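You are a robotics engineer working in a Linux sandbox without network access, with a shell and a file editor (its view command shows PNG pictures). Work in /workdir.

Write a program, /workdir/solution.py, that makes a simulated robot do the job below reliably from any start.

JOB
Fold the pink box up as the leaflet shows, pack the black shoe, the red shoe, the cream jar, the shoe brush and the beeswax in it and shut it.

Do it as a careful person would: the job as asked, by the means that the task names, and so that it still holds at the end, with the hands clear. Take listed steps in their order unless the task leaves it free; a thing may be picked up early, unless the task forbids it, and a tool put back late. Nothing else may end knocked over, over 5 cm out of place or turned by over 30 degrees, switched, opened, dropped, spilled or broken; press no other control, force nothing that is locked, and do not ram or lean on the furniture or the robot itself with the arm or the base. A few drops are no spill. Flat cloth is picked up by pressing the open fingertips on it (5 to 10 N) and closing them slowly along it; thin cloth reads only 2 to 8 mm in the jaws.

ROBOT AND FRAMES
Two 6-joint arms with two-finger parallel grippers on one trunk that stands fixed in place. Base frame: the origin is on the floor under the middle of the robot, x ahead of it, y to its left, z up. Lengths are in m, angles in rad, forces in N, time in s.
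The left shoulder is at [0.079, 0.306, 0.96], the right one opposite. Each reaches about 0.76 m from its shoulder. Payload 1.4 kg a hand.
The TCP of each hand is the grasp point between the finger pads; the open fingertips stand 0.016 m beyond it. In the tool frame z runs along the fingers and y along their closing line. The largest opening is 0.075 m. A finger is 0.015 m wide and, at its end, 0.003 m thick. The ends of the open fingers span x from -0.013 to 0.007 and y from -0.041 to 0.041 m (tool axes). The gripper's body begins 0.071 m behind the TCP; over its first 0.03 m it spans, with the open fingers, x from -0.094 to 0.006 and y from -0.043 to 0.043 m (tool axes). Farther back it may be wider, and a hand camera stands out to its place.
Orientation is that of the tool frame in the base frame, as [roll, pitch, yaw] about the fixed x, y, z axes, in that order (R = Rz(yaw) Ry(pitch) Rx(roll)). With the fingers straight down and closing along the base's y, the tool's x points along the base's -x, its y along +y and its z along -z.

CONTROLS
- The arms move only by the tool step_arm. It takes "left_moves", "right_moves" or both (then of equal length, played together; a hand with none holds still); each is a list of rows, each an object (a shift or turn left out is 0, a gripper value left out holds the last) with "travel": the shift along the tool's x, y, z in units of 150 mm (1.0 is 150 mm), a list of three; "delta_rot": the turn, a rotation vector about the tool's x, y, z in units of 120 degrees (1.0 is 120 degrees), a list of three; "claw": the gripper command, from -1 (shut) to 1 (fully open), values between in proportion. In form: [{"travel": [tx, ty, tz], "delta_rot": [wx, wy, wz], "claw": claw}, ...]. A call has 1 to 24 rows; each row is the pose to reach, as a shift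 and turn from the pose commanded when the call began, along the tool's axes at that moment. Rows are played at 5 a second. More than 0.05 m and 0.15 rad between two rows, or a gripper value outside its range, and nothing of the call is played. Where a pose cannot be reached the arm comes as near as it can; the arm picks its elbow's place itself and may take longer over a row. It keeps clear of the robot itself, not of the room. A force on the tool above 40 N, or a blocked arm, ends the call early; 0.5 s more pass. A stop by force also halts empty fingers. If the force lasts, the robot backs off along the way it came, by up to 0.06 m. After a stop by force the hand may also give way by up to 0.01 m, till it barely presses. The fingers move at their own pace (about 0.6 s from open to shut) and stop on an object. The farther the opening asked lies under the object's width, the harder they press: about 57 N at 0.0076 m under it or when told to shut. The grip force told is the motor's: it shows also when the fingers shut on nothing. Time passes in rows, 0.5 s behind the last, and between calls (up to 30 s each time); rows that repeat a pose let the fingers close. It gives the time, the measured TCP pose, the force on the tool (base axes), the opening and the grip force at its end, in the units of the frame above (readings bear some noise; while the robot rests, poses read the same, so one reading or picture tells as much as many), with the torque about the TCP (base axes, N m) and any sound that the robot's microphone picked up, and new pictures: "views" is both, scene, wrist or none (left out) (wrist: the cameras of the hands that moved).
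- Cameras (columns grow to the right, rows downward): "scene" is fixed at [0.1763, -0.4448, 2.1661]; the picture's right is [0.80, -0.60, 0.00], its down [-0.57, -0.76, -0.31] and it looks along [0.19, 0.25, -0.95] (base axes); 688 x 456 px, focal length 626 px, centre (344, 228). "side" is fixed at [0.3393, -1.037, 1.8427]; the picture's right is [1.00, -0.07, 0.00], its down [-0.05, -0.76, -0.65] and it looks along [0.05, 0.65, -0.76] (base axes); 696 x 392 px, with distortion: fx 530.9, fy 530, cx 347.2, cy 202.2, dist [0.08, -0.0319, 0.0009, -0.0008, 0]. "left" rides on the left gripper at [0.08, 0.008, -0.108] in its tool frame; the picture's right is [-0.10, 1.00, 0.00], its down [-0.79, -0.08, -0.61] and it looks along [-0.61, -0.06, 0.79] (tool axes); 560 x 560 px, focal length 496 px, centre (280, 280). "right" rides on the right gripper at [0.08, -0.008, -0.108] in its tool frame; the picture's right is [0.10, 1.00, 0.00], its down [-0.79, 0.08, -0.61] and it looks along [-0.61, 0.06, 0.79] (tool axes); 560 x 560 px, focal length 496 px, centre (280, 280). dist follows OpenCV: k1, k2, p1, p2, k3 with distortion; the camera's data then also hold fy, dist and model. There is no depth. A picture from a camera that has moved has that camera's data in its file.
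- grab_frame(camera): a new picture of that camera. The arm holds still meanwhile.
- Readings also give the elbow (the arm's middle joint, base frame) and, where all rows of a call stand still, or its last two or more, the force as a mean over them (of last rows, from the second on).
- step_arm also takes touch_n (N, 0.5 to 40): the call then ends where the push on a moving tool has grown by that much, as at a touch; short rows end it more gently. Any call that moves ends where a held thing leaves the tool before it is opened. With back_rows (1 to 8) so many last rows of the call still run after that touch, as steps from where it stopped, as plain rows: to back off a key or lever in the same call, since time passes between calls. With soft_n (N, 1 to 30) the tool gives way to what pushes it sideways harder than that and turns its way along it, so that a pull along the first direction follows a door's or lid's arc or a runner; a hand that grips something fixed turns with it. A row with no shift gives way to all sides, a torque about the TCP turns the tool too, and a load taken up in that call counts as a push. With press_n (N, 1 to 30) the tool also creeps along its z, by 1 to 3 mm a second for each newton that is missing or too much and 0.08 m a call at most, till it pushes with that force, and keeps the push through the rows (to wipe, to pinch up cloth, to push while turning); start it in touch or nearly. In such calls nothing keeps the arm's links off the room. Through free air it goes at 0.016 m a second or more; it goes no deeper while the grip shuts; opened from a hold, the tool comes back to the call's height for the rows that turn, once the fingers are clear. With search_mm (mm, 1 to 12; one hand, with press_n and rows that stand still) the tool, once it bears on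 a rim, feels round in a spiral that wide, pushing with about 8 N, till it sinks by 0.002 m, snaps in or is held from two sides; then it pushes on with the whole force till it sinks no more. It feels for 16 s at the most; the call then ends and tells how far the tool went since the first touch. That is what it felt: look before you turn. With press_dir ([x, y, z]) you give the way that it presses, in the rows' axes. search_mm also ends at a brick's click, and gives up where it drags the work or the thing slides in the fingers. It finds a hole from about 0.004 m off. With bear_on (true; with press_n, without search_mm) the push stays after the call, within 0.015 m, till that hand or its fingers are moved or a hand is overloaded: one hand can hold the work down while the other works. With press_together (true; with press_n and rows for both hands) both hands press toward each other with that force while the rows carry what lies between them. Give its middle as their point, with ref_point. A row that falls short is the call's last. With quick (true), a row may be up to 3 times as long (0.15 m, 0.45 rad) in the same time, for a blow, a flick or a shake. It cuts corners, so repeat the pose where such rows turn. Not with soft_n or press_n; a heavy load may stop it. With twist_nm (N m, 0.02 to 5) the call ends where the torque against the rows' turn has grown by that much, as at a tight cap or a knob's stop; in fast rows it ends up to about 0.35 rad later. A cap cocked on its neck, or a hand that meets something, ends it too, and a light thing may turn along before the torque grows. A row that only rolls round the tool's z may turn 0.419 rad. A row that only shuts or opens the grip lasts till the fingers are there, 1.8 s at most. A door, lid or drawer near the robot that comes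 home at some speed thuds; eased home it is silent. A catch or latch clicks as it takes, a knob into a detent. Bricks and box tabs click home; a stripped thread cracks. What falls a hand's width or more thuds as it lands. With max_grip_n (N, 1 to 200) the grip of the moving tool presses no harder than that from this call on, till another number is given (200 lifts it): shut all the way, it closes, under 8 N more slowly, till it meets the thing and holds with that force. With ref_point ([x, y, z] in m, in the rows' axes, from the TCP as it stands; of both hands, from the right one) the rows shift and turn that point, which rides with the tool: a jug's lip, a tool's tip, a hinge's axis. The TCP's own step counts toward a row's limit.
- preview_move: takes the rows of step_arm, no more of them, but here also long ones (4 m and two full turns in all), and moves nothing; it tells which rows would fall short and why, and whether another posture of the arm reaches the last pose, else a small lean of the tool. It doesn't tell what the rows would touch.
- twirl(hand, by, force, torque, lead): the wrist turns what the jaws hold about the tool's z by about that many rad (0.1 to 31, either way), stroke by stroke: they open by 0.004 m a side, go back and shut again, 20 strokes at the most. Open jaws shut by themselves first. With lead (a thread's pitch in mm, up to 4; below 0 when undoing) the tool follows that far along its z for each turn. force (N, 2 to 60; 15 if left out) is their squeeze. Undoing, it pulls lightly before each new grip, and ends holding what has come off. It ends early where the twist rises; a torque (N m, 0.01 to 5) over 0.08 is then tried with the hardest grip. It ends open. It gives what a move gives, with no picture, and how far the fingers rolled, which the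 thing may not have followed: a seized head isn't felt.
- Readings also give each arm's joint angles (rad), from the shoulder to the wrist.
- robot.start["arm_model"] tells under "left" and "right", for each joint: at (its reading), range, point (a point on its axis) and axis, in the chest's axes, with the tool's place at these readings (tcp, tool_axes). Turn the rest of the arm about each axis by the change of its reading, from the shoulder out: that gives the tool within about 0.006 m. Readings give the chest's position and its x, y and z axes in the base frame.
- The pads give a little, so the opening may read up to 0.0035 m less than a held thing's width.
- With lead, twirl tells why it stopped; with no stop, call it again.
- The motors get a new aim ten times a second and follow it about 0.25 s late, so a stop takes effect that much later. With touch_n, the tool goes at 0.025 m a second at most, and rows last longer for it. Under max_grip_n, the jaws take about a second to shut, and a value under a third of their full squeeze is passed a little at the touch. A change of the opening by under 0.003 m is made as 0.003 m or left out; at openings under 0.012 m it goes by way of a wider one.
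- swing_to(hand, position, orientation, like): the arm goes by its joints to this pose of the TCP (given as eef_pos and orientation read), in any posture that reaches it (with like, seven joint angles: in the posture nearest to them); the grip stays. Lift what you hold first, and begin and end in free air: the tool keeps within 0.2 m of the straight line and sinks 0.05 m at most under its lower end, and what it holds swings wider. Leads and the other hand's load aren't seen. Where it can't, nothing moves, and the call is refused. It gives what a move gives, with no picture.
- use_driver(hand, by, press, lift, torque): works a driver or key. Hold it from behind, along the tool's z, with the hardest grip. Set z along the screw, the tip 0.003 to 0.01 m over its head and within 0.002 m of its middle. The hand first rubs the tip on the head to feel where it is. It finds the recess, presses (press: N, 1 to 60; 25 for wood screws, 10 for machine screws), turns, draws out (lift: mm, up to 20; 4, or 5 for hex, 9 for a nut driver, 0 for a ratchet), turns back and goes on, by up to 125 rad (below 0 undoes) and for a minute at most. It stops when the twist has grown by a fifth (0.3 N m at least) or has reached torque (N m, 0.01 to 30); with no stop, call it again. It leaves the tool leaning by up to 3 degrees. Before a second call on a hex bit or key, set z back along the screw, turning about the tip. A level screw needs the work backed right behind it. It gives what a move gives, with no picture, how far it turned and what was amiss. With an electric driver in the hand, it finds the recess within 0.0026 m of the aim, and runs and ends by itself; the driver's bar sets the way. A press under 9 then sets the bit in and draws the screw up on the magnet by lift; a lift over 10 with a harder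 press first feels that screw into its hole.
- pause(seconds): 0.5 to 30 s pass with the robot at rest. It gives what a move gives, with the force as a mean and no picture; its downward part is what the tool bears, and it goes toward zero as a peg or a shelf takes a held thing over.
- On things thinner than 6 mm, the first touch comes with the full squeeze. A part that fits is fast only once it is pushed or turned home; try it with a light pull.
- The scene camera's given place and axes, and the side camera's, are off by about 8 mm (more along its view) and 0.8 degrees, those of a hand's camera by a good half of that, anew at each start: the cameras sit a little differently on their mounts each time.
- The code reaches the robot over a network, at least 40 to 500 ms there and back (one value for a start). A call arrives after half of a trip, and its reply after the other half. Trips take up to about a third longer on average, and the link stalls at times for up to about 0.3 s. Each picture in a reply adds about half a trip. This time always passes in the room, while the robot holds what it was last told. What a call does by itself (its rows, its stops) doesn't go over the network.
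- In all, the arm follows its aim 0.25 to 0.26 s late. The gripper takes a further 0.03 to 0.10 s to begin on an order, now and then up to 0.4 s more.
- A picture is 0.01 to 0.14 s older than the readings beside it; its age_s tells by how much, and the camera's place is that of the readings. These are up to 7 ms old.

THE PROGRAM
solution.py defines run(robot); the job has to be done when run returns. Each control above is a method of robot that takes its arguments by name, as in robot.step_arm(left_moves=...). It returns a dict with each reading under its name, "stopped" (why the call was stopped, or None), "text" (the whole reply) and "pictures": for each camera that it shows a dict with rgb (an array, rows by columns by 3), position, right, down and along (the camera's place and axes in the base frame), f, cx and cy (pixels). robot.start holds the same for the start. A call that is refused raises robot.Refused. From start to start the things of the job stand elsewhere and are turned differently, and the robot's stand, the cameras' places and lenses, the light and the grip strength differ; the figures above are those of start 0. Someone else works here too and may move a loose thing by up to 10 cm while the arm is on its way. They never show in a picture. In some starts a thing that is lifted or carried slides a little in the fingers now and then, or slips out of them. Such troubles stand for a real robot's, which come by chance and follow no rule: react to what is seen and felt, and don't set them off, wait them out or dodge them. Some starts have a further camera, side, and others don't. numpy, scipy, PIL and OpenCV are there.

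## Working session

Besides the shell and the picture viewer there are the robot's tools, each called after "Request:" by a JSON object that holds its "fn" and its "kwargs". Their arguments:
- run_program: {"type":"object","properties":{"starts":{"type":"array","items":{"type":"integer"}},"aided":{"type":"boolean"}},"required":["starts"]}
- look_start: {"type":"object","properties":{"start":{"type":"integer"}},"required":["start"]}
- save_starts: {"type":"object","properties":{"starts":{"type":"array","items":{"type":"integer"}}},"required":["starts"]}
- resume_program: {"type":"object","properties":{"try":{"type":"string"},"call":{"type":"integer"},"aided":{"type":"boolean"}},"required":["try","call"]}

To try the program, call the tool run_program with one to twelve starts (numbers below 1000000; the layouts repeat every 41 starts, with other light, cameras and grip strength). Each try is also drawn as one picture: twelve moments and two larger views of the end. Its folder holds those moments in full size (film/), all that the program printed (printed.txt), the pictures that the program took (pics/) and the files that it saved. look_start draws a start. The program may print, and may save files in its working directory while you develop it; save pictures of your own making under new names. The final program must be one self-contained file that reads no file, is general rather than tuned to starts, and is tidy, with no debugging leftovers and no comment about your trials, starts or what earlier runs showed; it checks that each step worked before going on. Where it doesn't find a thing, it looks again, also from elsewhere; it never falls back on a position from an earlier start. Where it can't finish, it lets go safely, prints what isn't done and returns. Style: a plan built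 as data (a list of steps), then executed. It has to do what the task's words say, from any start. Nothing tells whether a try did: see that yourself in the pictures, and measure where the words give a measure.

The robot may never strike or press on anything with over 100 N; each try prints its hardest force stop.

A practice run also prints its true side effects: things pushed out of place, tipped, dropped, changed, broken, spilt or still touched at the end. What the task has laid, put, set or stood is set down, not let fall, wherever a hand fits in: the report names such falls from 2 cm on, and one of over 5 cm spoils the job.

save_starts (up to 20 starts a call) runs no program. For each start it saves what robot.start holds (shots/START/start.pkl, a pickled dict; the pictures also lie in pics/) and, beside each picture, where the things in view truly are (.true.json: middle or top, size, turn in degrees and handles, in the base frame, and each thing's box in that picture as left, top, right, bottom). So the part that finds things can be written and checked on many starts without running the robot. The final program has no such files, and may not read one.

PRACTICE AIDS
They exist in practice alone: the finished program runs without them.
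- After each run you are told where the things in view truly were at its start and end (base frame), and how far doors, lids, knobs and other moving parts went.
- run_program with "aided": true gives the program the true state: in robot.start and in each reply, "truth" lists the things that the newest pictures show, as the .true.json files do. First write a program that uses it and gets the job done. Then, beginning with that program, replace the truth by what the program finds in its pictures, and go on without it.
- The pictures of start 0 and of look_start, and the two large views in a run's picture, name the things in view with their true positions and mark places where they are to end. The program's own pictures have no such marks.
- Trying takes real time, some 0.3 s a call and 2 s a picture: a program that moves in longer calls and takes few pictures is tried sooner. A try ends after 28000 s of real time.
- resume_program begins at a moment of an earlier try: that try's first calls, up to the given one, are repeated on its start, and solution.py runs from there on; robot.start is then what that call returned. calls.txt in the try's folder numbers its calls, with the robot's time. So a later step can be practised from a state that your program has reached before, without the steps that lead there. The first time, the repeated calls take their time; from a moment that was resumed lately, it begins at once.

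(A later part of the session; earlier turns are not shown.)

```bash
cd /workdir && cat src/g_fold.py
```

```text
# ---------------------------------------------------------------- folding

def expect(condition, trouble):
    if not condition:
        raise Stuck(trouble)


def check_box(cell, hand, *ways):
    """Make sure from close by, else from above, that the box has not been moved, and let the ways follow it."""
    world, before = cell.world, cell.world.box()
    world.doubt_box(2, 0.7)
    seen = any(world.see_box(cell.look(camera)) > 0.6 for camera in (hand, "scene"))
    print("  check", hand, seen, apart(world.box(), before))  #D
    expect(seen and (apart(world.box(), before) < (12, 4)).all(), "the box is not where it was")
    for way in ways:
        way.follow(before, world.box())


def take_hold(hold):
    hold.arm.move(hold.at(45), hold.at(28))
    hold.arm.settle(1.5)
    hold.arm.move(hold.at(8), hold.at(3), hold.at(0), *[hold.at(0, 1)] * 3, step=10)
    show("hold", hold)
    expect(length(hold.miss()) < 12 and hold.arm.gap() > 1, "the hand did not get hold of the box")


def let_go(hold):
    hold.arm.move(*[hold.at(0)] * 3, hold.at(15), hold.at(60), step=15)


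def take_places(cell, way, hold=None):
    """Bring the working hand over its place, and let the other one hold the box."""
    park(cell, OTHER[way.arm.hand])
    travel(way.arm, Pose(way.outline()[0].tool, OPEN))
    if hold:
        travel(hold.arm, hold.at(60))
        check_box(cell, hold.arm.hand, way, hold)
        take_hold(hold)
    check_box(cell, way.arm.hand, way)


@contextlib.contextmanager
def in_place(cell, way, hold=None):
    take_places(cell, way, hold)
    yield way.arm
    if hold:
        let_go(hold)
    park(cell, OTHER[way.arm.hand])


def swept(angles, name, *stages, without=()):
    """The box's points at all stages of a crease's turn."""
    fixed = set(PANELS) - set(family(name))
    return np.concatenate([surface(angles, without)] + [surface({**angles, name: stage}, fixed) for stage in stages])


class SideStroke(Finger):
    """The outer finger's pad lifts a side wall by its edge."""

    WIDTH, YIELD, FIRM, LEAN, GAP = 41.1, 5.7, 11.0, 4.0, 74.0

    def beside(self, height, force=(0, 0), off=5.0):
        return self.at(self.WIDTH + off, height - CARD / 2, self.LEAN, self.GAP, force)

    def along_arc(self, angle, rest, overlap, most):
        """The pose with the wall at an angle, its edge so far up the pad, and the force that this takes."""
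        need = self.YIELD * np.clip((angle - rest) / (18 + 0.4 * rest), 0, 1)
        inward = min(most, max(need, 2.0) / max(sin(angle), 0.01))
        lift = (need - inward * sin(angle)) / max(cos(angle), 0.3)
        x, z = self.WIDTH * cos(angle) + CARD / 2 * sin(angle), self.WIDTH * sin(angle) - CARD / 2 * cos(angle)
        return self.at(x, z - overlap, self.LEAN, self.GAP, (-inward, lift))

    def outline(self):
        return [self.beside(60), self.along_arc(0, 0, 0, self.FIRM), self.along_arc(24, 0, 0, self.FIRM),
                self.along_arc(45, 5, 3, 8), self.along_arc(70, 5, 3, 8)]


def lift_side_ways(angles, name):
    frame, outward = crease_frame(angles, name), np.sign(CREASE[name][0, 3])
    strokes = [SideStroke(frame, sense, pitch) for sense in (1, -1) for pitch in (-30, -20, -10, 0, 10, 20)]
    holding = holds([(-outward * x, 0) for x in (20, 45, 70)], (-35, -15, 0, 15, 35), (2 * outward, 0, -23))
    return [(Ways(strokes, surface(angles, family(name))), Ways(holding, swept(angles, name, 70)))]


def touch_table(finger, above, down):
    """Set the fingertip on the table, and take the height read there for the table's."""
    finger.arm.move(above)
    finger.arm.settle()
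    finger.arm.move(Pose(down.tool, down.gap, at=down.at), down, step=5)
    if -1.5 < finger.miss()[2] < 5:
        finger.frame = shift(z=finger.miss()[2]) @ finger.frame


def meet_edge(stroke, force):
    """Push the finger against the flap's edge, and take the place where it stops for the edge's."""
    touch_table(stroke, stroke.beside(10), stroke.beside(0, (0, -2)))
    stroke.arm.move(stroke.beside(0, (-3, -3), 0), stroke.beside(0, (-force, -2), 0), step=6)
    stroke.frame = shift(*np.clip(stroke.miss()[:2], -10, 10)) @ stroke.frame
    stroke.arm.move(stroke.beside(0, (-force, -2), 0), step=6)
    show("anch", stroke)


def lift_side(cell, name, stroke, hold):
    """A first, short stroke leaves the edge a little off the table, so that the second gets under it."""
    with in_place(cell, stroke, hold) as arm:
        frame = stroke.frame
        cell.world.set_angle(name, cell.world.angle(name), 15)
        meet_edge(stroke, stroke.FIRM)
        for angle in range(10, 39, 4):
            arm.move(stroke.along_arc(angle, 0, 0, stroke.FIRM), step=3)
            show(angle, stroke)
            if stroke.place()[1] > stroke.WIDTH * sin(23) - CARD / 2 or stroke.push()[0] > -6:
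                break
        if stroke.push()[0] > -6:
            arm.move(stroke.at(-20, 25, stroke.LEAN, stroke.GAP))
        stroke.frame = frame
        arm.move(stroke.beside(12), step=12)
        meet_edge(stroke, 8)
        arm.move(*[stroke.along_arc(angle, 5, 3, 8) for angle in range(10, 71, 5)], step=3)
        show("up", stroke)
        expect(stroke.push()[0] < -2.5 and length(stroke.miss()) < 12, f"the {name} slipped off the finger")
        stroke.frame = frame
        arm.move(stroke.beside(35), stroke.beside(60), step=10)
        show("rel", stroke)
        cell.world.set_angle(name, 43, 5)


class Clamp(Finger):
    """The jaws take a raised flap from its free edge and turn it round its crease; the table holds the rest flat."""

    RADIUS = 15.0

    def around(self, angle, inner=0.0, outer=0.0, back=0.0, press=0.0):
        """The tool in line with the flap at an angle, the pads so far to its inner and outer side."""
        radius = self.RADIUS + back
        return self.at(radius * cos(angle) + outer * sin(angle), radius * sin(angle) - outer * cos(angle),
                       90 - angle, inner + outer, (0, -press))

    def outline(self):
        return [self.around(75, 8, 32, 60), self.around(75, 8, 32), self.around(110), self.around(145, press=3)]


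def bend_side_ways(angles, name):
    frame = crease_frame(angles, name)
    clamps = [Clamp(frame, sense, pitch) for sense in (1, -1) for pitch in (-40, -30, -20, -10, 0, 10, 20)]
    return [(Ways(clamps, surface(angles, family(name))), None)]


def bend_side(cell, name, clamp):
    with in_place(cell, clamp) as arm:
        arm.move(clamp.around(75, 8, 32, 60), clamp.around(75, 8, 32, 30))
        arm.settle(1.5)
        arm.move(clamp.around(75, 8, 32))
        show("astride", clamp)
        cell.world.set_angle(name, cell.world.angle(name), 20)
        arm.move(*[clamp.around(75, 8, outer) for outer in (24, 16, 8)], *[clamp.around(75, half, half) for half in (4, 0, 0, 0)])
        show("clamped", clamp)
        expect(1 < arm.gap() < 7, f"the {name} is not between the jaws")
        arm.move(*[clamp.around(angle, press=3) for angle in np.linspace(80, 146, 12)], turn=7)
        cell.call("pause", seconds=7)
        show("over", clamp)
        arm.move(*[clamp.around(angle) for angle in range(135, 84, -10)])
        arm.move(*[clamp.around(85, 12, 12)] * 3, clamp.around(85, 12, 12, 60))
        show("rel", clamp)
        cell.world.set_angle(name, 85, 3)


def mix(before, after, share):
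    return {name: angle + (after[name] - angle) * share for name, angle in before.items()}


class Grip(Way):
    """The jaws take a flap and lead it from where it stands over a peak, and back to where it will rest.

    With no pitch the tool points at the crease, else partly along it. To spare the wrist it may start rolled ahead
    of the flap, which the jaws then bring round as they shut.
    """

    def __init__(self, name, stages, sense, pitch, ahead, spot):
        self.name, self.spot, self.pitch, self.sense, self.ahead = name, spot, pitch, sense, ahead
        self.start, self.peak, self.rest = stages
        self.taken = {**self.start, name: self.start[name] + ahead}
        self.turn = rz(pitch) @ pose_of(np.c_[(0, sense, 0), (0, 0, -sense), (-1, 0, 0)])
        self.frame, self.cost = np.eye(4), ahead / 15

    def at(self, angles, play=0.0, back=0.0):
        lead, pivot = max(self.taken[self.name] - angles[self.name], 0), 8 * cos(self.pitch)
        flap = self.frame @ crease_frame(angles, self.name) @ ry(-angles[self.name]) @ shift(*self.spot)
        return Pose(flap @ shift(pivot) @ ry(-lead) @ shift(-pivot) @ self.turn @ shift(z=-TIP - back), 2 * play + 0.5 * lead)

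    def through(self, before, after, count):
        return [self.at(mix(before, after, share)) for share in np.linspace(0, 1, count)]

    def outline(self):
        return [self.at(self.start, 10, 50), self.at(self.start, 10), *self.through(self.taken, self.peak, 4), self.at(self.rest, 10, 50)]


def grip_ways(angles, name, peak, places, touched, holding, held=()):
    """Ways to grip a flap at places given as (pitch, spot), and to hold the box meanwhile."""
    peak = {**angles, **peak}
    rest = {**mix(peak, angles, 0.6), name: 0.635 * (peak[name] - 11)}
    grips = [Grip(name, (angles, peak, rest), sense, pitch, ahead, spot)
             for sense in (1, -1) for pitch, spot in places for ahead in (0, 25, 50)]
    stages = [mix(angles, peak, share) for share in (0, 0, 0, 1 / 3, 2 / 3, 1)] + [rest]
    return [(Ways(grips, [surface(stage, touched) for stage in stages]),
             Ways(holding, np.concatenate([surface(stage, held) for stage in stages[2:6]])))]


def ear_ways(angles, name):
    outward, up = np.sign(CREASE[name][0, 3]), np.sign(crease_frame(angles, name)[2, 1])
    places = [(up * pitch, (33 - 6 * cos(pitch), up)) for pitch in (60, 75, 90, 105, 120)]
    spots = [(-outward * x, y) for x, y in ((65, 0), (80, 175), (0, 200), (70, -125))]
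    return grip_ways(angles, name, {name: 153}, places, (name, PANELS[name][0]), holds(spots, (-45, 0, 45, 90), (0, 0, -8)))


def wing_ways(angles, name):
    up = np.sign(CREASE[name][0, 3])
    places = [(up * pitch, (16 + 8 * sin(pitch), up * 18 * sin(pitch))) for pitch in (20, 40, 55, 70, 85)]
    return grip_ways(angles, name, {name: 145, "back wall": min(angles["back wall"], 30)}, places, [name], front_pinches(-75, -40, 0, 40, 75), FRONT)


def flap_ways(angles, name):
    places = [(pitch, (15 + 6 * abs(sin(pitch)), 85 * np.sign(pitch) * (abs(pitch) > 35))) for pitch in range(-75, 76, 15)]
    return grip_ways(angles, name, {name: 118, "back wall": min(angles["back wall"], 20)}, places, [name], front_pinches(-75, -40, 0, 40, 75), FRONT)


def turn_flap(cell, name, grip, hold):
    with in_place(cell, grip, hold) as arm:
        arm.move(*[grip.at(grip.start, 10, 50)] * 2, grip.at(grip.start, 10, 30))
        arm.settle(1.5)
        arm.move(grip.at(grip.start, 10), grip.at(grip.start, 4), *grip.through(grip.start, grip.taken, 5), *[grip.at(grip.taken)] * 3, step=10)
        show("clamped", grip)
        expect(1 < arm.gap() < 7, f"the {name} is not between the jaws")
        arm.move(*grip.through(grip.taken, grip.peak, 12), turn=7)
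        cell.call("pause", seconds=5)
        show("over", grip)
        expect(arm.gap() > 1, f"the {name} slipped from the jaws")
        arm.move(*grip.through(grip.peak, grip.rest, 6), *[grip.at(grip.rest, 10)] * 2, grip.at(grip.rest, 10, 50), turn=7)
        show("rel", grip)
        for crease, angle in grip.rest.items():
            if abs(angle - grip.start[crease]) > 0.1:
                cell.world.set_angle(crease, angle, 5)


class Roll(Finger):
    """The inner fingertip lifts the front wall by the inner wall's edge, pushes it over and presses it down inside."""

    WIDTH, TORQUE, BACK, GAP, LEAN = 87.6, 270.0, 2.7, 55.0, -2.0
    TOP, TOP_WIDTH = 41.1, 6.6

    def tip(self, x, z, force=(0, 0), gap=GAP, lean=LEAN):
        return self.at(x, z, lean, gap, force, inner=True)

    def beside(self, height, force=(0, 0), off=5.0):
        return self.tip(self.WIDTH + self.BACK + off, height - CARD / 2, force)

    def rising(self, angle, overlap, rest=None, peak=45):
        """The three panels rise as one, their edge so far up the finger's back; rest is where they spring back to."""
        need = np.interp(angle, (0, 22, 40, 85), (0, 300, 310, 220)) / self.WIDTH
        inward = min(8.0, max(need, 2.0) / max(sin(angle), 0.01))
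        if rest:
            need *= np.clip((angle - rest) / (peak - rest), 0, 1)
            inward = need / sin(angle)
        lift = (need - inward * sin(angle)) / max(cos(angle), 0.3)
        x, z = self.WIDTH * cos(angle) + CARD / 2 * sin(angle), self.WIDTH * sin(angle) - CARD / 2 * cos(angle)
        return self.tip(x + self.BACK + 0.17 * overlap, z - overlap, (-inward, lift))

    def tipping(self, angle, overlap):
        """The front wall stands against the sides, and the inner wall tips over by an angle."""
        radius = self.WIDTH - self.TOP - overlap
        along, across = np.array([-sin(angle), cos(angle)]), np.array([-cos(angle), -sin(angle)])
        x, z = (self.BACK, self.TOP) + radius * along - CARD / 2 * across
        force = np.interp(angle, (0, 28, 90), (0, 255, 210)) / radius
        ease = np.interp(angle, (45, 80), (0, 1))
        return self.tip(x + 2 * ease, z, (1.3 * ease - force * cos(angle), -force * sin(angle)))

    def astride(self, gap, z, press=0.0):
        """The jaws lie round the doubled wall."""
        return self.tip(-4.5 - max(gap - 9, 0) / 2, z, (0, -press), gap, 0)

    def outline(self):
        return [self.beside(60), self.rising(0, 0), self.rising(45, 3), self.tipping(28, 8), self.tipping(60, 8),
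                self.tip(-30, 31, (1, -10), 42, 0), self.tip(-8, 5, (0, -22), 0, 0)]


def roll_ways(angles, name):
    frame = crease_frame(angles, name)
    rolls = [Roll(frame, sense, pitch) for sense in (1, -1) for pitch in (-30, -20, -10, 0, 10, 20)]
    holding = holds([(x, 45) for x in (-35, 0, 35)], (70, 90, 110), (0, -3, -22))
    return [(Ways(rolls, surface(angles, FRONT)), Ways(holding, swept(angles, name, 90)))]


def raise_front(roll):
    """Each stroke leaves the edge higher, so that the next gets farther under it; the last tips the inner wall over."""
    arm, frame = roll.arm, roll.frame
    meet_edge(roll, 7)
    arm.move(*[roll.rising(angle, 0) for angle in (6, 12, 18, 20, 18, 12, 6)], roll.beside(4, (-2, 0), 0), roll.beside(4), step=4)
    show("rel", roll)
    roll.frame = frame
    meet_edge(roll, 5)
    arm.move(*[roll.rising(angle, 3) for angle in range(5, 46, 5)], step=5)
    show(45, roll)
    expect(roll.push()[0] < -1.5, "the front wall slipped off the finger")
    arm.move(*[roll.rising(angle, 3, 20) for angle in range(40, 9, -10)], roll.beside(6), step=10)
    arm.move(*[roll.rising(angle, 9, 18, 40) for angle in (*range(12, 61, 4), *range(65, 96, 5))], step=8)
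    show(95, roll)
    for last in range(30, 91, 15):
        arm.move(*[roll.tipping(angle, 9) for angle in (last - 10, last - 5, last)], step=5)
        show(("tip", last), roll)
        expect(length(roll.push()) > 3, "the inner wall slipped off the finger")


def latch_front(cell, roll):
    """Press the inner wall down, pinch it home, and push it down under a light grip till its tabs click."""
    arm, clicks = roll.arm, cell.clicks
    for x, z, force in ((-30, 36, 8), (-30, 31, 10), (-28, 25, 10), (-26, 19, 9), (-23, 13, 7), (-23, 13, 10), (-23, 13, 13)):
        arm.move(roll.tip(x, z, (1, -force), 42, 0), step=4)
        show(("down", z), roll)
        if roll.place()[1] < 17:
            break
    for gap in (26, 20, 14):
        arm.move(*[roll.tip(1.5 - gap, 10, (0, 0), gap, 0)] * 2, step=4)
    for grip in (15, 13, 16, 14, 18, 12):
        if arm.gap() > 10:
            arm.move(*[roll.astride(0, 10)] * 6, *[roll.astride(0, 5, 22)] * 4, step=4, max_grip_n=200)
            show("pinched", roll)
        if cell.clicks < clicks + 2:
            arm.move(*[roll.astride(20, 13)] * 4, step=4)
            arm.move(*[roll.astride(0, 13)] * 8, step=4, max_grip_n=grip)
            arm.move(*[roll.astride(0, 5, 22)] * 4, step=4)
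            show(("pushed", grip, arm.reading("grasp_force")), roll)
        if cell.clicks >= clicks + 2:
            break
    arm.move(roll.astride(0, 6), *[roll.astride(28, 8)] * 4, step=4, max_grip_n=200)
    expect(cell.clicks >= clicks + 2, "the inner wall's tabs did not click into their slots")
    arm.move(roll.astride(28, 70))
    show("rel", roll)


def roll_front(cell, name, roll, hold):
    with in_place(cell, roll, hold):
        raise_front(roll)
        latch_front(cell, roll)
        for crease, angle in ((name, 90), ("wall top", 82), ("inner wall", 98)):
            cell.world.set_angle(crease, angle, 0.05)


class LidStroke(Finger):
    """The back of the shut fingers goes under the edge of the lid's flap and raises lid and back wall."""

    WIDTH, TILT, MOST = 201.5, 8.0, 96.0

    def beside(self, height):
        return self.at(self.WIDTH + 12, height, 30, 0.0)

    def under(self, angle, rest=0.0):
        """The edge lies on the fingers' back at an angle; rest is where the lid springs back to."""
        need, overlap = np.interp(angle, (rest, rest + 26, 100), (0, 260, 220)) / self.WIDTH, 20.0
        lean, slant = np.interp(angle, (20, 80), (30, 10)), max(angle, 35)
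        x = self.WIDTH * cos(angle) + 6 - overlap * sin(lean)
        return self.at(x, self.WIDTH * sin(angle) - overlap * cos(lean), lean, 0.0, (-need * cos(90 - slant), need * sin(90 - slant)))

    def outline(self):
        return [self.beside(70), self.beside(3)] + [self.under(angle) for angle in (10, 35, 60, 80, self.MOST)]


def raise_lid_ways(angles, name):
    frame = crease_frame(angles, name)
    strokes = [LidStroke(frame, sense, pitch, along) for sense in (1, -1) for pitch in (-30, -15, 0, 15) for along in (-60, 0, 60)]
    return [(Ways(strokes, surface(angles, family(name))),
             Ways(front_pinches(-60, 0, 60), swept({**angles, "lid": 22}, name, 45, 70, 86, without=FRONT)))]


def raise_lid(cell, name, stroke, hold):
    """The holding hand tips the box, so that the lid's edge comes off the table."""
    with in_place(cell, stroke, hold) as arm:
        toe = hold.frame @ shift(y=-72.2)
        hold.arm.move(hold.at(0, 1).moved(toe @ rx(stroke.TILT) @ inverse(toe)), turn=2)
        show("tilt", hold)
        arm.move(*[stroke.beside(70)] * 2, stroke.beside(25))
        arm.settle(1.5)
        arm.move(stroke.beside(3), stroke.under(7), step=8)
        show("under", stroke)
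        cell.world.set_angle(name, 42, 15)
        arm.move(*[stroke.under(angle) for angle in range(10, 35, 4)], step=10)
        show(34, stroke)
        hold.arm.move(hold.at(0, 1), turn=2)
        arm.move(*[stroke.under(angle) for angle in np.arange(36, stroke.MOST + 1, 4)], step=16)
        show("top", stroke)
        cell.call("pause", seconds=3)
        arm.move(*[stroke.under(angle, 54) for angle in range(92, 41, -5)], step=20)
        arm.move(Pose(shift(z=50) @ arm.goal.tool))
        show("back", stroke)
        cell.world.set_angle("lid", 1, 2)
```

```bash
cd /workdir && cat src/h_pack.py src/i_move.py
```

```text
# ---------------------------------------------------------------- handling the things

SLOTS = {"black shoe": (52, -24, 0), "red shoe": (52, 32, 0), "cream jar": (-84, -20, 0),
         "shoe brush": (-62, 40, 0), "beeswax": (-33, -20, 90)}
HOVER = 80.0


class Grasp(Way):
    """The jaws take a thing across, pitched along it. If they come skewed, they turn it their way as they shut."""

    def __init__(self, name, across, pitch, skew=0):
        long, wide, high = THINGS[name]
        self.frame, self.skew, self.kind = np.eye(4), skew, (across % 180 * (long > wide), pitch)
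        self.width = long if abs(sin(across)) > 0.9 else wide
        self.turn = shift(z=max(high / 2, 14)) @ rz(across) @ DOWN @ ry(pitch) @ shift(z=10 - TIP)
        self.cost = abs(pitch) / 10 + abs(skew) / 4 + (self.width > wide)

    def at(self, height, gap, skewed=False):
        return Pose(self.frame @ shift(z=height) @ rz(self.skew * skewed) @ self.turn, gap)


class Pick(Grasp):
    def outline(self):
        return [self.at(height, min(self.width + 30, OPEN), True) for height in (HOVER, 35, 0)]


class Place(Grasp):
    def outline(self):
        return [self.at(height, self.width + 2) for height in (HOVER, 35, 0)]


class Transfers:
    """The ways in which either hand can pick a thing up, to choose from for a goal."""

    def __init__(self, cell, name, obstacles):
        long, wide, _ = THINGS[name]
        turns = range(0, 360, 30 if long == wide else 90 if long < 60 else 180)
        choices = list(itertools.product(turns, range(-45, 46, 15)))
        skews = (0,) if long == wide else (-30, -15, 0, 15, 30)
        picks = Ways([Pick(name, *choice, skew) for choice in choices for skew in skews], NOTHING)
        self.options, self.hope, self.easy = [], -np.inf, False
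        for arm in cell.arms.values():
            best = {pick.kind: (room, pick.given(arm, cell.things[name]))
                    for pick, room, _ in reversed(picks.open_to(arm, cell.things[name], obstacles))}
            if best:
                places = [Place(name, *choice) for choice in choices]
                self.options.append((arm, best, Ways([place for place in places if place.kind in best], NOTHING)))
            for room, pick in best.values():
                self.hope, self.easy = max(self.hope, room - pick.cost), self.easy or (abs(pick.kind[1]) <= 15 and room > 7)

    def best(self, goal, obstacles, least, spare):
        """The best score above the least, and the pick and the place that have it."""
        best = least, []
        for arm, picks, places in self.options:
            for place, room, _ in places.open_to(arm, goal, obstacles, spare):
                its_room, pick = picks[place.kind]
                if min(room, its_room) - pick.cost > best[0]:
                    best = min(room, its_room) - pick.cost, [pick, place.given(arm, goal)]
        return best


def look_for(cell, arm, name, expected):
    """A thing's pose as a hand's camera sees it near where it is expected, turned as little from that as can be."""
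    score, seen = see_thing(cell.look(arm.hand), cell.world, name, [expected[:2, 3]], 26, expected[2, 3] - TABLE)
    print("  look", name, "%.2f" % score, None if seen is None else place_of(seen) - place_of(expected))  #D
    if score > SURE[name]:
        return shift(*seen[:3, 3]) @ rz(place_of(expected)[2] + wrap(place_of(seen)[2] - place_of(expected)[2], min(LOOKS[name][3], 180)))


def pick_up(cell, name, pick):
    arm = pick.arm
    park(cell, OTHER[arm.hand])
    travel(arm, pick.outline()[0])
    seen = look_for(cell, arm, name, pick.frame)
    expect(seen is not None and (apart(seen, pick.frame) < (20, 20)).all(), f"the {name} is not where it was")
    pick.frame = cell.things[name] = seen
    _, near, down = pick.outline()
    arm.move(near.toward(down, -0.3))
    arm.settle(1.5)
    arm.move(down, step=12)
    show("astride", pick)
    expect(pick.miss()[2] < 3, f"the fingers came down on the {name}")
    arm.move(*[pick.at(0, 0.0, True)] * 7, max_grip_n=20)
    show("gripped", pick)
    expect(-10 < arm.gap() - pick.width < 3, f"the {name} is not between the jaws")
    arm.load = apply(inverse(pick.turn), thing_points(name))
    del cell.things[name]
    arm.move(pick.at(15, 0.0, True), pick.at(50, 0.0, True), step=15, holding=True)


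def set_down(cell, name, place):
    """Lower the thing to its place, allowing for how it lies in the jaws; gives the pose at which it is left."""
    arm, goal = place.arm, place.frame
    travel(arm, place.at(50, 0.0))
    arm.settle(1.5)
    expect(arm.gap() > 10, f"the {name} slipped from the jaws")
    held = arm.tool() @ inverse(place.turn)
    held = box_at(*place_of(held)) @ shift(z=held[2, 3] - TABLE)
    seen = look_for(cell, arm, name, held)
    if seen is not None and (apart(seen, held) > (3, 3)).any():
        place.frame = goal @ inverse(seen) @ held
    arm.move(place.at(40, 0.0), place.at(10, 0.0), place.at(-2, 0.0), step=10, holding=True)
    show("down", place)
    expect(place.miss()[2] < 6, f"the {name} did not come down to its place")
    gap = arm.gap() + 10
    arm.move(*[place.at(-1, gap)] * 3, max_grip_n=200)
    arm.load = None
    arm.move(place.at(35, gap), place.at(HOVER, gap), step=15)
    seen = look_for(cell, arm, name, goal)
    return goal if seen is None else seen


def slot(cell, name, box):
    """A thing's place in the box; the shoes go to the end that lies to the left."""
    sides = [np.sign(pose[0, 3] * SLOTS[other][0]) for other, pose in cell.packed.items()]
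    x, y, yaw = SLOTS[name]
    return box @ shift(x * (sides[0] if sides else np.copysign(1, box[1, 0])), y, CARD) @ rz(yaw)


def transfer(cell, name, pick, place):
    """Take a thing into the box or to another place on the table."""
    pick_up(cell, name, pick)
    pose = set_down(cell, name, place)
    if pose[2, 3] > TABLE + CARD / 2:
        cell.packed[name] = inverse(cell.world.box()) @ pose
    else:
        cell.things[name] = pose
        cell.put_aside.add(name)


class Space:
    """The part of the table that the box and the hands are going to need."""

    def __init__(self, cell, boxes, poses=()):
        points = surface(cell.world.angles(), lowest=0)
        floor = np.r_[points[points[:, 2] < 50, :2], grid(range(-100, 101, 25), range(-50, 51, 25))]
        floor = apply(np.array([cell.world.box(), *boxes]), np.c_[floor, np.zeros(len(floor))])[..., :2]
        self.floor, self.poses = cKDTree(floor.reshape(-1, 2)), stack(poses) if poses else None

    def room(self, points):
        """How much room a thing, given as points, leaves."""
        room = self.floor.query(points[:, :2])[0].min() - 14
        return room if self.poses is None else min(room, hand_clearance(self.poses.tool, self.poses.gap, points).min() - 6)


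def ways_aside(cell, name, space):
    """The pick and place that take a thing out of a space: far from the table's middle, but in easy reach."""
    obstacles = cell.obstacles(name)
    goals = box_at(*grid(np.arange(cell.near_edge + 34, 600, 25), np.arange(cell.left_edge - 34, -600, -25), range(0, 180, 30)).T)
    points = apply(goals, thing_points(name)[::3])
    crowding = np.maximum(45 - cKDTree(obstacles).query(points, distance_upper_bound=50)[0].min(1), 0)
    reach = np.min([length(goals[:, :2, 3] - foot[:2, 3]) for foot in FOOT.values()], 0)
    costs = np.maximum(400 - length(goals[:, :2, 3] - (390, 0)), 0) / 15 + crowding / 4 + np.maximum(abs(reach - 340) - 120, 0) / 8
    usable = (cell.inside_table(points).min(1) > 8) & (crowding < 25) & (space.floor.query(points[..., :2], distance_upper_bound=30)[0].min(1) > 24)
    transfers, best = Transfers(cell, name, obstacles), (-np.inf, [])
    for i in sorted(np.flatnonzero(usable), key=costs.__getitem__):
        if min(transfers.hope, 14) - costs[i] <= best[0]:
            break
        if space.room(points[i]) > 10:
            score, ways = transfers.best(goals[i], obstacles, max(best[0] + costs[i], 0), -10)
            best = max(best, (min(score, 14) - costs[i] if ways else -np.inf, ways), key=lambda option: option[0])
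    if best[1]: print("== aside", name, "%.0f" % best[0], best[1][0].arm.hand, place_of(cell.things[name]), place_of(best[1][1].frame))  #D
    return best[1]


def make_room(cell, space):
    """Put aside what lies in a space; tells whether anything did."""
    rooms = {name: space.room(apply(pose, thing_points(name))) for name, pose in cell.things.items()}
    crowding = sorted((name for name in rooms if rooms[name] < 0), key=rooms.get, reverse=True)
    for name in crowding:
        ways = ways_aside(cell, name, space)
        expect(ways, f"there is no place to put the {name} aside")
        transfer(cell, name, *ways)
    return bool(crowding)


# ---------------------------------------------------------------- moving the box

def glide(stops):
    """The box's poses, at most 20 mm and 5 degrees apart, on the straight ways between places."""
    stops = np.array(stops)
    legs = [np.linspace(a, b, int(max(length((b - a)[:2]) / 20, abs(b - a)[2] / 5)) + 2)[1:] for a, b in zip(stops, stops[1:])]
    return box_at(*np.concatenate([stops[:1], *legs]).T)


def box_room(cell, boxes):
    """The room that the box has at some poses: to the fixtures, to the robot, and before it tips off the table."""
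    points = apply(boxes, surface(cell.world.angles(), lowest=0)[::2])
    rooms = [cKDTree(cell.fixtures).query(points, distance_upper_bound=40)[0] - 5, beam_distance(points), points[..., 0] - 70,
             cell.inside_table(apply(boxes, [(0, 0, 0), (0, 55, 0)])) - 30]
    return np.min([room.min(-1) for room in rooms], 0)


def route(cell, goal):
    """The box's poses on the shortest way that has room: straight, or by a spot on which it is turned."""
    start, goal = place_of(cell.world.box()), place_of(goal)
    turn, options = wrap(goal[2] - start[2]), []
    for yaw in start[2] + np.array([turn, turn - np.copysign(360, turn)]):
        options.append(glide([start, (*goal[:2], yaw)]))
        options += [glide([start, (*spot, start[2]), (*spot, yaw), (*goal[:2], yaw)]) for spot in grid(range(300, 501, 25), range(-160, 121, 40))]
    least = min(10, box_room(cell, cell.world.box()) - 2)
    return next((boxes for boxes in sorted(options, key=len) if box_room(cell, boxes).min() >= least), None)


class Press:
    """Shut fingertips that press on a spot of the flat blank and take it along."""

    FORCE, DRAG = 9.0, 0.4
    SPOTS = [(panel.format(end), (sign * x, y)) for sign, end in zip((-1, 1), ENDS) for panel, x, y in (
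        ("inner wall", 100, -140), ("front wall", 105, -91), ("{} front ear", 142, -94), ("{} back ear", 142, 88),
        ("back wall", 105, 88), ("{} wing", 133, 175), ("lid", 95, 130), ("lid", 95, 215), ("lid flap", 85, 252))]

    def __init__(self, arm, spot, lean):
        self.arm, self.spot, self.lean = arm, np.array([*spot, CARD]), lean

    def at(self, box, height=0.0, way=None):
        """Over the spot, or pressing on it and dragging it some way."""
        point, end = apply(box, self.spot) + (0, 0, height), np.array([-FINGER_END * np.sign(self.lean), 0, TIP])
        force = (0, 0, 0) if way is None else self.FORCE * (self.DRAG * unit(way) - (0, 0, 1))
        return Pose(shift(*point) @ upright(self.arm.hand, point, self.lean) @ shift(*-end), 0.0, force, end)

    def along(self, boxes):
        return [self.at(box, 0, way) for box, way in zip(boxes, np.gradient(apply(boxes, self.spot), axis=0))]


def best_slide(cell, boxes):
    """The two presses that can take the blank farthest through a row of poses, and how many poses that is."""
    angles, options = cell.world.angles(), {}
    flat = [spot for panel, spot in Press.SPOTS if apply(unfold(np.eye(4), angles)[panel], (*spot, 0))[2] < 1.5]
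    for hand, arm in cell.arms.items():
        presses = [Press(arm, spot, lean) for spot in flat for lean in (0, 15, 30)]
        poses = stack([stack([press.at(boxes[0], 60), *press.along(boxes)]) for press in presses])
        room, filled = sweep(arm, poses, cell.fixtures)
        room[:, 1:] = np.minimum(room[:, 1:], hand_clearance(inverse(boxes) @ poses.tool[:, 1:], poses.gap[:, 1:], surface(angles)))
        options[hand] = list(zip(presses, np.minimum.accumulate(room, 1), filled))
    pairs = []
    for (this, this_room, these), (that, that_room, those) in itertools.product(*options.values()):
        span, room = length(this.spot - that.spot), np.minimum(this_room, that_room)
        if span > 150 and room[2] > 5:
            cost = max(300 - span, 0) / 15 + (this.lean + that.lean) / 10
            pairs.append(((room > 5).sum() - 1, min(room[room > 5][-1], 12) - cost, [this, that], these, those))
    best = (1, 0, None)
    for count, score, presses, these, those in sorted(pairs, key=lambda pair: pair[:2], reverse=True):
        if count > best[0]:
            clear = np.minimum.accumulate(between(these, those)) > 12
            best = max(best, (min(count, clear.sum() - 1), score, presses), key=lambda option: option[:2])
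    return best[0], best[2]


def slide(cell, presses, boxes):
    def move(poses, **options):
        cell.move({press.arm: poses(press) for press in presses}, **options)

    park(cell)
    for press in presses:
        travel(press.arm, press.at(boxes[0], 60))
    check_box(cell, presses[0].arm.hand)
    move(lambda press: [press.at(boxes[0], 8)], step=20)
    move(lambda press: [press.at(boxes[0]), press.at(boxes[0], 0, np.zeros(3)), press.along(boxes)[0]], step=6)
    move(lambda press: press.along(boxes)[1:], step=11)
    cell.world.set_box(boxes[-1], 8, 3)
    move(lambda press: [press.at(boxes[-1], 0, np.zeros(3)), press.at(boxes[-1]), press.at(boxes[-1], 60)], step=12)


def best_carry(cell, boxes):
    """The pinch that can take the box farthest through a row of poses, and how many poses that is."""
    angles, best = cell.world.angles(), (1, -np.inf, None)
    sides = [f"{end} side" for end in ENDS if angles[f"{end} side"] > 75]
    walls = [crease_frame(angles, name) @ ry(4) @ shift(y=y, z=23) @ rz(90) for name in sides for y in (-35, 0, 35)]
    ways = Ways(pinches(walls, CARD) + (front_pinches(-70, 0, 70) if angles["inner wall"] > 80 else []),
                np.r_[surface(angles, sides + FRONT), cell.contents()])
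    for arm in cell.arms.values():
        rooms = dict(zip(ways.ways, ways.room))
        for count, box in enumerate(boxes, 1):
            rooms = {way: min(room, rooms[way]) for way, room, _ in ways.open_to(arm, box, cell.fixtures) if way in rooms and room > 5}
            if not rooms:
                break
            way = max(rooms, key=lambda way: rooms[way] - way.cost)
            best = max(best, (count, rooms[way] - way.cost, way.given(arm, boxes[0])), key=lambda option: option[:2])
    return best[0], best[2]


def carry(cell, pinch, boxes):
    with in_place(cell, pinch) as arm:
        take_hold(pinch)
        start = inverse(cell.world.box())
        arm.move(*[pinch.at(0, 1).moved(box @ start) for box in boxes[1:]], step=14, turn=5)
        arm.settle(1.5)
        pinch.frame = boxes[-1]
        cell.world.set_box(boxes[-1], 6, 2)
        let_go(pinch)


def bring_box(cell, goal):
    """Take the box to a goal leg by leg: by a wall if one stands, else by pressing on it."""
    for _ in range(8):
        if (apart(cell.world.box(), goal) < (10, 4)).all():
            return
        boxes = route(cell, goal)
        expect(boxes is not None, "the box has no way to where it should go")
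        walled = any(cell.world.angle(f"{end} side") > 75 for end in ENDS)
        count, means = (best_carry if walled else best_slide)(cell, boxes)
        expect(count > 1, "the hands cannot move the box on")
        print("== leg", place_of(boxes[0]), place_of(boxes[count - 1]), count, "of", len(boxes), means.arm.hand if walled else [(p.spot[:2], p.lean) for p in means])  #D
        start, leg = inverse(boxes[0]), boxes[:count]
        poses = [means.at(0).moved(box @ start) for box in leg] if walled else [pose for press in means for pose in press.along(leg)]
        if not make_room(cell, Space(cell, boxes, poses)):
            (carry if walled else slide)(cell, means, leg)
        survey(cell)
    raise Stuck("the box does not get to where it should go")
```

```bash
cd /workdir && cat src/j_shut.py src/k_run.py; echo > empty.py; ./mk.sh empty.py
```

```text
# ---------------------------------------------------------------- shutting the lid

class Sweep(Way):
    """The fingers' slanted edges raise the lid and hook over its rim; then their tips press it down."""

    WALL, LID, TORQUE, GAP = 41.1, 128.1, 240.0, 50.0
    RAMP, HOOK = np.array([-24.0, 0, -8]), np.array([-45.0, 0, -31])

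    def __init__(self, angles, phase):
        self.frame, self.rest, self.phase = crease_frame(angles, "back wall"), angles["back wall"] + angles["lid"], phase

    def at(self, spot, x, z, lean, force):
        return Pose(self.frame @ shift(x, 0, z) @ ry(lean) @ rz(180) @ DOWN @ shift(*-spot), self.GAP,
                    self.frame[:3, :3] @ (force[0], 0, force[1]), spot)

    def behind(self, angle):
        """The lid and the back wall rise as one."""
        radius, spot = self.WALL + self.LID + 1, self.RAMP + (self.HOOK - self.RAMP) * np.clip((angle - 72) / 24, 0, 1)
        need = self.TORQUE / radius * np.clip((angle - self.rest) / 25, 0, 1)
        return self.at(spot, radius * cos(angle), radius * sin(angle), np.clip(95 - angle, 0, 45), (-need * sin(angle), need * cos(angle)))

    def hooked(self, slope):
        """Pushing down the lid keeps the box from sliding."""
        need, along = self.TORQUE / self.LID, np.interp(slope, (50, 75), (2, 5))
        force = along * cos(slope) - need * sin(slope), -along * sin(slope) - need * cos(slope)
        return self.at(self.HOOK, -(self.LID + 1) * cos(slope), self.WALL + (self.LID + 1) * sin(slope), np.interp(slope, (38, 56), (-12, 0)), force)

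    def on_lid(self, slope, lean=45, back=-0.3, down=4.5):
        reach, off = 57.0, CARD / 2 + FINGER_END * abs(sin(lean - slope))
        return self.at(np.array([0, 0, TIP]), off * sin(slope) - reach * cos(slope), self.WALL + reach * sin(slope) + off * cos(slope), lean, (back, -down))

    def outline(self):
        start = self.behind(self.rest - 10)
        return [[Pose(shift(z=60) @ start.tool, self.GAP), start, self.behind(70), self.behind(98), self.hooked(78)],
                [self.hooked(56), self.hooked(36), self.on_lid(31, -12), self.on_lid(28, 15), self.on_lid(0, 0, 0, 13)],
                [self.on_lid(26), self.on_lid(8, 45, -3.5, 12)]][self.phase]


class Shoehorn(Finger):
    """The back of a finger stands over the front wall and holds the lid's flap in while it goes down."""

    def tip(self, x, height=0.0, push=0.0):
        return self.at(x + 2.7, 47.5 + height, 20, 60.0, (-push, push / 2), inner=True)

    def outline(self):
        return [self.tip(30, 30), self.tip(25), self.tip(-4, 0, 2), self.tip(-15, 0, 4)]


def shut_ways(angles, _):
    walls, frame = surface(angles, family("back wall") + FRONT), crease_frame(angles, "front wall")
    horns = [Shoehorn(frame, sense, pitch) for sense in (1, -1) for pitch in (-30, -20, -10, 0, 10, 20)]
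    helps = (Ways(front_pinches(-100, -70, 70, 100), surface({**angles, "back wall": 90, "lid": 12}, FRONT)), None,
             Ways(horns, surface({**angles, "back wall": 90, "lid": 64}, FRONT + ["lid flap"])))
    return [(Ways([Sweep(angles, phase)], walls), help) for phase, help in enumerate(helps)]


def lower_lid(cell, sweep, pinch):
    """Bring the lid up and over till its flap hangs just above the front wall."""
    arm, (top, start) = sweep.arm, sweep.outline()[:2]
    arm.move(top, top, top.toward(start, 0.5))
    arm.settle(1.5)
    arm.move(start, step=12)
    cell.world.set_angle("back wall", 60, 30)
    arm.move(*[sweep.behind(angle) for angle in np.linspace(sweep.rest - 6, 98, 18)], sweep.hooked(80), step=10)
    show("hooked", sweep)
    expect(sweep.arm.push()[2] < -2.5, "the fingers did not hook over the lid's rim")
    cell.world.set_angle("back wall", 90, 1)
    cell.world.set_angle("lid", 12, 30)
    let_go(pinch)
    park(cell, pinch.arm.hand)
    arm.move(*[sweep.hooked(slope) for slope in (74, 68, 62, 56, 52, 48, 44, 40, 36)], step=6)
    show(36, sweep)
    arm.move(*[sweep.on_lid(*stage) for stage in ((33, -12), (31, -12), (29, 0), (28, 15), (27, 30), (26, 45))], step=6)
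    show(26, sweep)
    cell.world.set_angle("lid", 64, 30)


def tuck_flap(cell, sweep, horn):
    """One hand presses the lid down while the other holds its flap in; the first leans against that push."""
    travel(horn.arm, horn.tip(30, 30))
    horn.arm.move(horn.tip(25))
    horn.arm.settle()
    for slope, back, down, x, push in ((26, -0.5, 5, 8, 0), (27, -1.5, 6, -4, 2), (26, -3, 8, -13, 3.5), (21, -3.5, 10, -13, 3.5),
                                       (16, -3.5, 11, -13, 3.5), (12, -3.5, 11, -10, 3.5), (8, -2, 10, -4, 1)):
        cell.move({sweep.arm: [sweep.on_lid(slope, 45, back, down)], horn.arm: [horn.tip(x, 0, push)]}, step=4, turn=3)
        show(("A", slope), sweep); show("   B", horn)  #D
    cell.move({sweep.arm: [sweep.on_lid(6, 45, -1, 10)], horn.arm: [horn.tip(10, 5)]}, step=4, turn=3)
    horn.arm.move(horn.tip(30, 30))
    park(cell, horn.arm.hand)
    sweep.arm.move(sweep.on_lid(4, 20, 0, 12), sweep.on_lid(0, 0, 0, 13), sweep.on_lid(0, 0, 0, 13), step=4)
    show("home", sweep)
    sweep.arm.move(sweep.on_lid(0, 0, 0, 0.1), step=5)
    sweep.arm.move(Pose(shift(z=50) @ sweep.arm.goal.tool), step=8)
    cell.world.set_angle("lid", 90, 30)


def shut_lid(cell, _, sweep, pinch, *later):
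    world, before, horn = cell.world, cell.world.box(), later[-1]
    take_places(cell, sweep, pinch)
    horn.follow(before, world.box())
    lower_lid(cell, sweep, pinch)
    tuck_flap(cell, sweep, horn)
    world.set_angle("lid flap", 86, 3)


# ---------------------------------------------------------------- the plan

EASY, POOR, PATIENCE = 12.5, 4.0, 8         # scores of ways, and setbacks that one stage may have


class Fold:
    """A step that turns a crease till a panel stands at least at some angle. It may need another step first."""

    def __init__(self, name, ways, act, least, after=None, turning=None):
        self.name, self.ways, self.act, self.least, self.after, self.turning = name, ways, act, least, after, turning or name

    def done(self, cell):
        return cell.world.angle(self.turning) >= self.least

    def ready(self, cell):
        return self.after is None or self.after.done(cell)

    def planner(self, cell):
        return functools.partial(arrange, cell, self.ways(cell.world.angles(), self.name))

    def perform(self, cell, ways):
        make_room(cell, Space(cell, [], [pose for way in ways for pose in way.outline()]))
        self.act(cell, self.name, *ways)


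class Pack:
    """A step that puts a thing into the box. One that lies out of easy reach is brought nearer first."""

    def __init__(self, name):
        self.name = name

    def done(self, cell):
        return self.name in cell.packed

    def ready(self, cell):
        return self.name in cell.things

    def planner(self, cell):
        if not self.ready(cell):
            return lambda box, least: (least, [])
        transfers = Transfers(cell, self.name, cell.obstacles(self.name))
        inside = np.r_[surface(cell.world.angles()), cell.contents()]
        handy = transfers.easy or self.name in cell.put_aside
        nearer = functools.cache(lambda: ways_aside(cell, self.name, Space(cell, [])))

        def plan(box, least):
            score, ways = transfers.best(slot(cell, self.name, box), np.r_[cell.fixtures, apply(box, inside)], least, 12)
            return (score, ways) if score > EASY or handy or not nearer() else (EASY, nearer())

        return plan

    def perform(self, cell, ways):
        transfer(cell, self.name, *ways)


class Calibrate:
    """A step that gives an arm its bearings, and with it the camera over the table."""

    def __init__(self, hand):
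        self.hand = hand

    def done(self, cell):
        return cell.arms[self.hand].calibrated

    def perform(self, cell):
        survey(cell, surroundings=True)
        calibrate(cell, self.hand)
        survey(cell, surroundings=True)


def setbacks_at(cell, box):
    return sum((apart(box, other) < (35, 20)).all() for other in cell.setbacks)


def choose_station(cell, planners):
    """The pose of the box at which the open steps are easiest, allowing for what it takes to get it there."""
    here, points = cell.world.box(), surface(cell.world.angles(), lowest=0)[::2]
    things = [cKDTree(apply(pose, thing_points(name))) for name, pose in cell.things.items()]
    best = [-np.inf, None]

    def cost(box):
        way, overhang = apart(box, here), -cell.inside_table(apply(box, SLABS["base"])).min()
        in_the_way = sum(thing.query(apply(box, points), distance_upper_bound=30)[0].min() < 30 for thing in things)
        moving = 0.15 + way[0] / 1000 + way[1] / 300 + 0.1 * in_the_way
        return moving * (box is not here) + max(overhang, 0) / 300 + 0.15 * setbacks_at(cell, box) ** 2

    def consider(boxes):
        for its_cost, box in sorted(zip(map(cost, boxes), boxes), key=lambda option: option[0]):
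            worth, feasible = len(planners) - its_cost, False
            for step, planner in planners.items():
                if worth <= best[0]:
                    break
                score, ways = planner(box, POOR)
                worth -= 1 - min((score - POOR) / 12, 1) ** 2
                feasible |= bool(ways) and step.ready(cell)
            else:
                if feasible and worth > best[0] and (box is here or route(cell, box) is not None):
                    best[:] = worth, box

    def with_room(places):
        boxes = box_at(*places.T)
        return list(boxes[box_room(cell, boxes) > 15])

    consider([here] + with_room(grid(range(300, 501, 40), range(-120, 121, 60), range(-180, 180, 30))))
    for steps in ((20, 30, 15), (10, 15, 7.5)):
        if best[1] is not None and best[1] is not here:
            consider(with_room(place_of(best[1]) + grid(*[(-each, 0, each) for each in steps])))
    expect(best[1] is not None, "there is no place for the box at which the arms can go on")
    print("== station", place_of(best[1]), "%.2f" % best[0])  #D
    return best[1]


def in_turn(cell, steps):
    steps[0].perform(cell)


def easiest_first(cell, steps):
    """Do one of a stage's open steps, after moving the box if none is easy where it is."""
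    def best_here():
        options = [(*planner(cell.world.box(), 0.0), step) for step, planner in planners.items() if step.ready(cell)]
        return max(options, key=lambda option: min(option[0], EASY + 4), default=(0, [], None))

    planners, cell.station = {step: step.planner(cell) for step in steps}, cell.world.box()
    score, ways, step = best_here()
    if score < EASY or setbacks_at(cell, cell.station) > 1:
        cell.station = choose_station(cell, planners)
        bring_box(cell, cell.station)
        planners = {step: step.planner(cell) for step in steps}
        score, ways, step = best_here()
    expect(ways, "the arms cannot reach what is to be done")
    note(step, score, ways)  #D
    step.perform(cell, ways)
    survey(cell)


LIFTS = [Fold(f"{end} side", lift_side_ways, lift_side, 25) for end in ENDS]
PLAN = [
    ("calibrate the arms", in_turn, [Calibrate(hand) for hand in HANDS]),
    ("fold up the sides", easiest_first, LIFTS + [Fold(lift.name, bend_side_ways, bend_side, 72, after=lift) for lift in LIFTS]),
    ("fold the four ears in", easiest_first,
     [Fold(f"{end} {which} ear", ear_ways, turn_flap, 70) for which in ("front", "back") for end in ENDS]),
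    ("fold the front wall up, over and into its slots", easiest_first, [Fold("front wall", roll_ways, roll_front, 80, turning="inner wall")]),
    ("raise the back wall with the lid", easiest_first, [Fold("back wall", raise_lid_ways, raise_lid, 20)]),
    ("fold the lid's wings in", easiest_first, [Fold(f"{end} wing", wing_ways, turn_flap, 70) for end in ENDS]),
    ("fold the lid's flap in", easiest_first, [Fold("lid flap", flap_ways, turn_flap, 45)]),
    ("pack the things", easiest_first, [Pack(name) for name in THINGS]),
    ("shut the lid", easiest_first, [Fold("lid", shut_ways, shut_lid, 80)]),
]


def finish(cell, advance, steps):
    """Work at a stage till all its steps are seen to be done, or patience runs out. Tells which."""
    cell.setbacks, troubles = [], (Stuck, cell.robot.Refused)
    for _ in range(len(steps) + PATIENCE):
        if all(step.done(cell) for step in steps):
            break
        try:
            advance(cell, [step for step in steps if not step.done(cell)])
        except troubles as trouble:
            print("Setback:", trouble)
            cell.setbacks.append(cell.station)
            withdraw(cell)
            with contextlib.suppress(*troubles):
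                survey(cell)
    return all(step.done(cell) for step in steps)


def run(robot):
    cell = Cell(robot)
    cell = begin(robot)  #D
    for index, (title, advance, steps) in enumerate(PLAN):
        if skip(cell, index, title): continue  #D
        if not finish(cell, advance, steps):
            withdraw(cell)
            print("Not done:", "; ".join(stage[0] for stage in PLAN[index:]))
            return
    print("The box is folded, packed and shut.")
```

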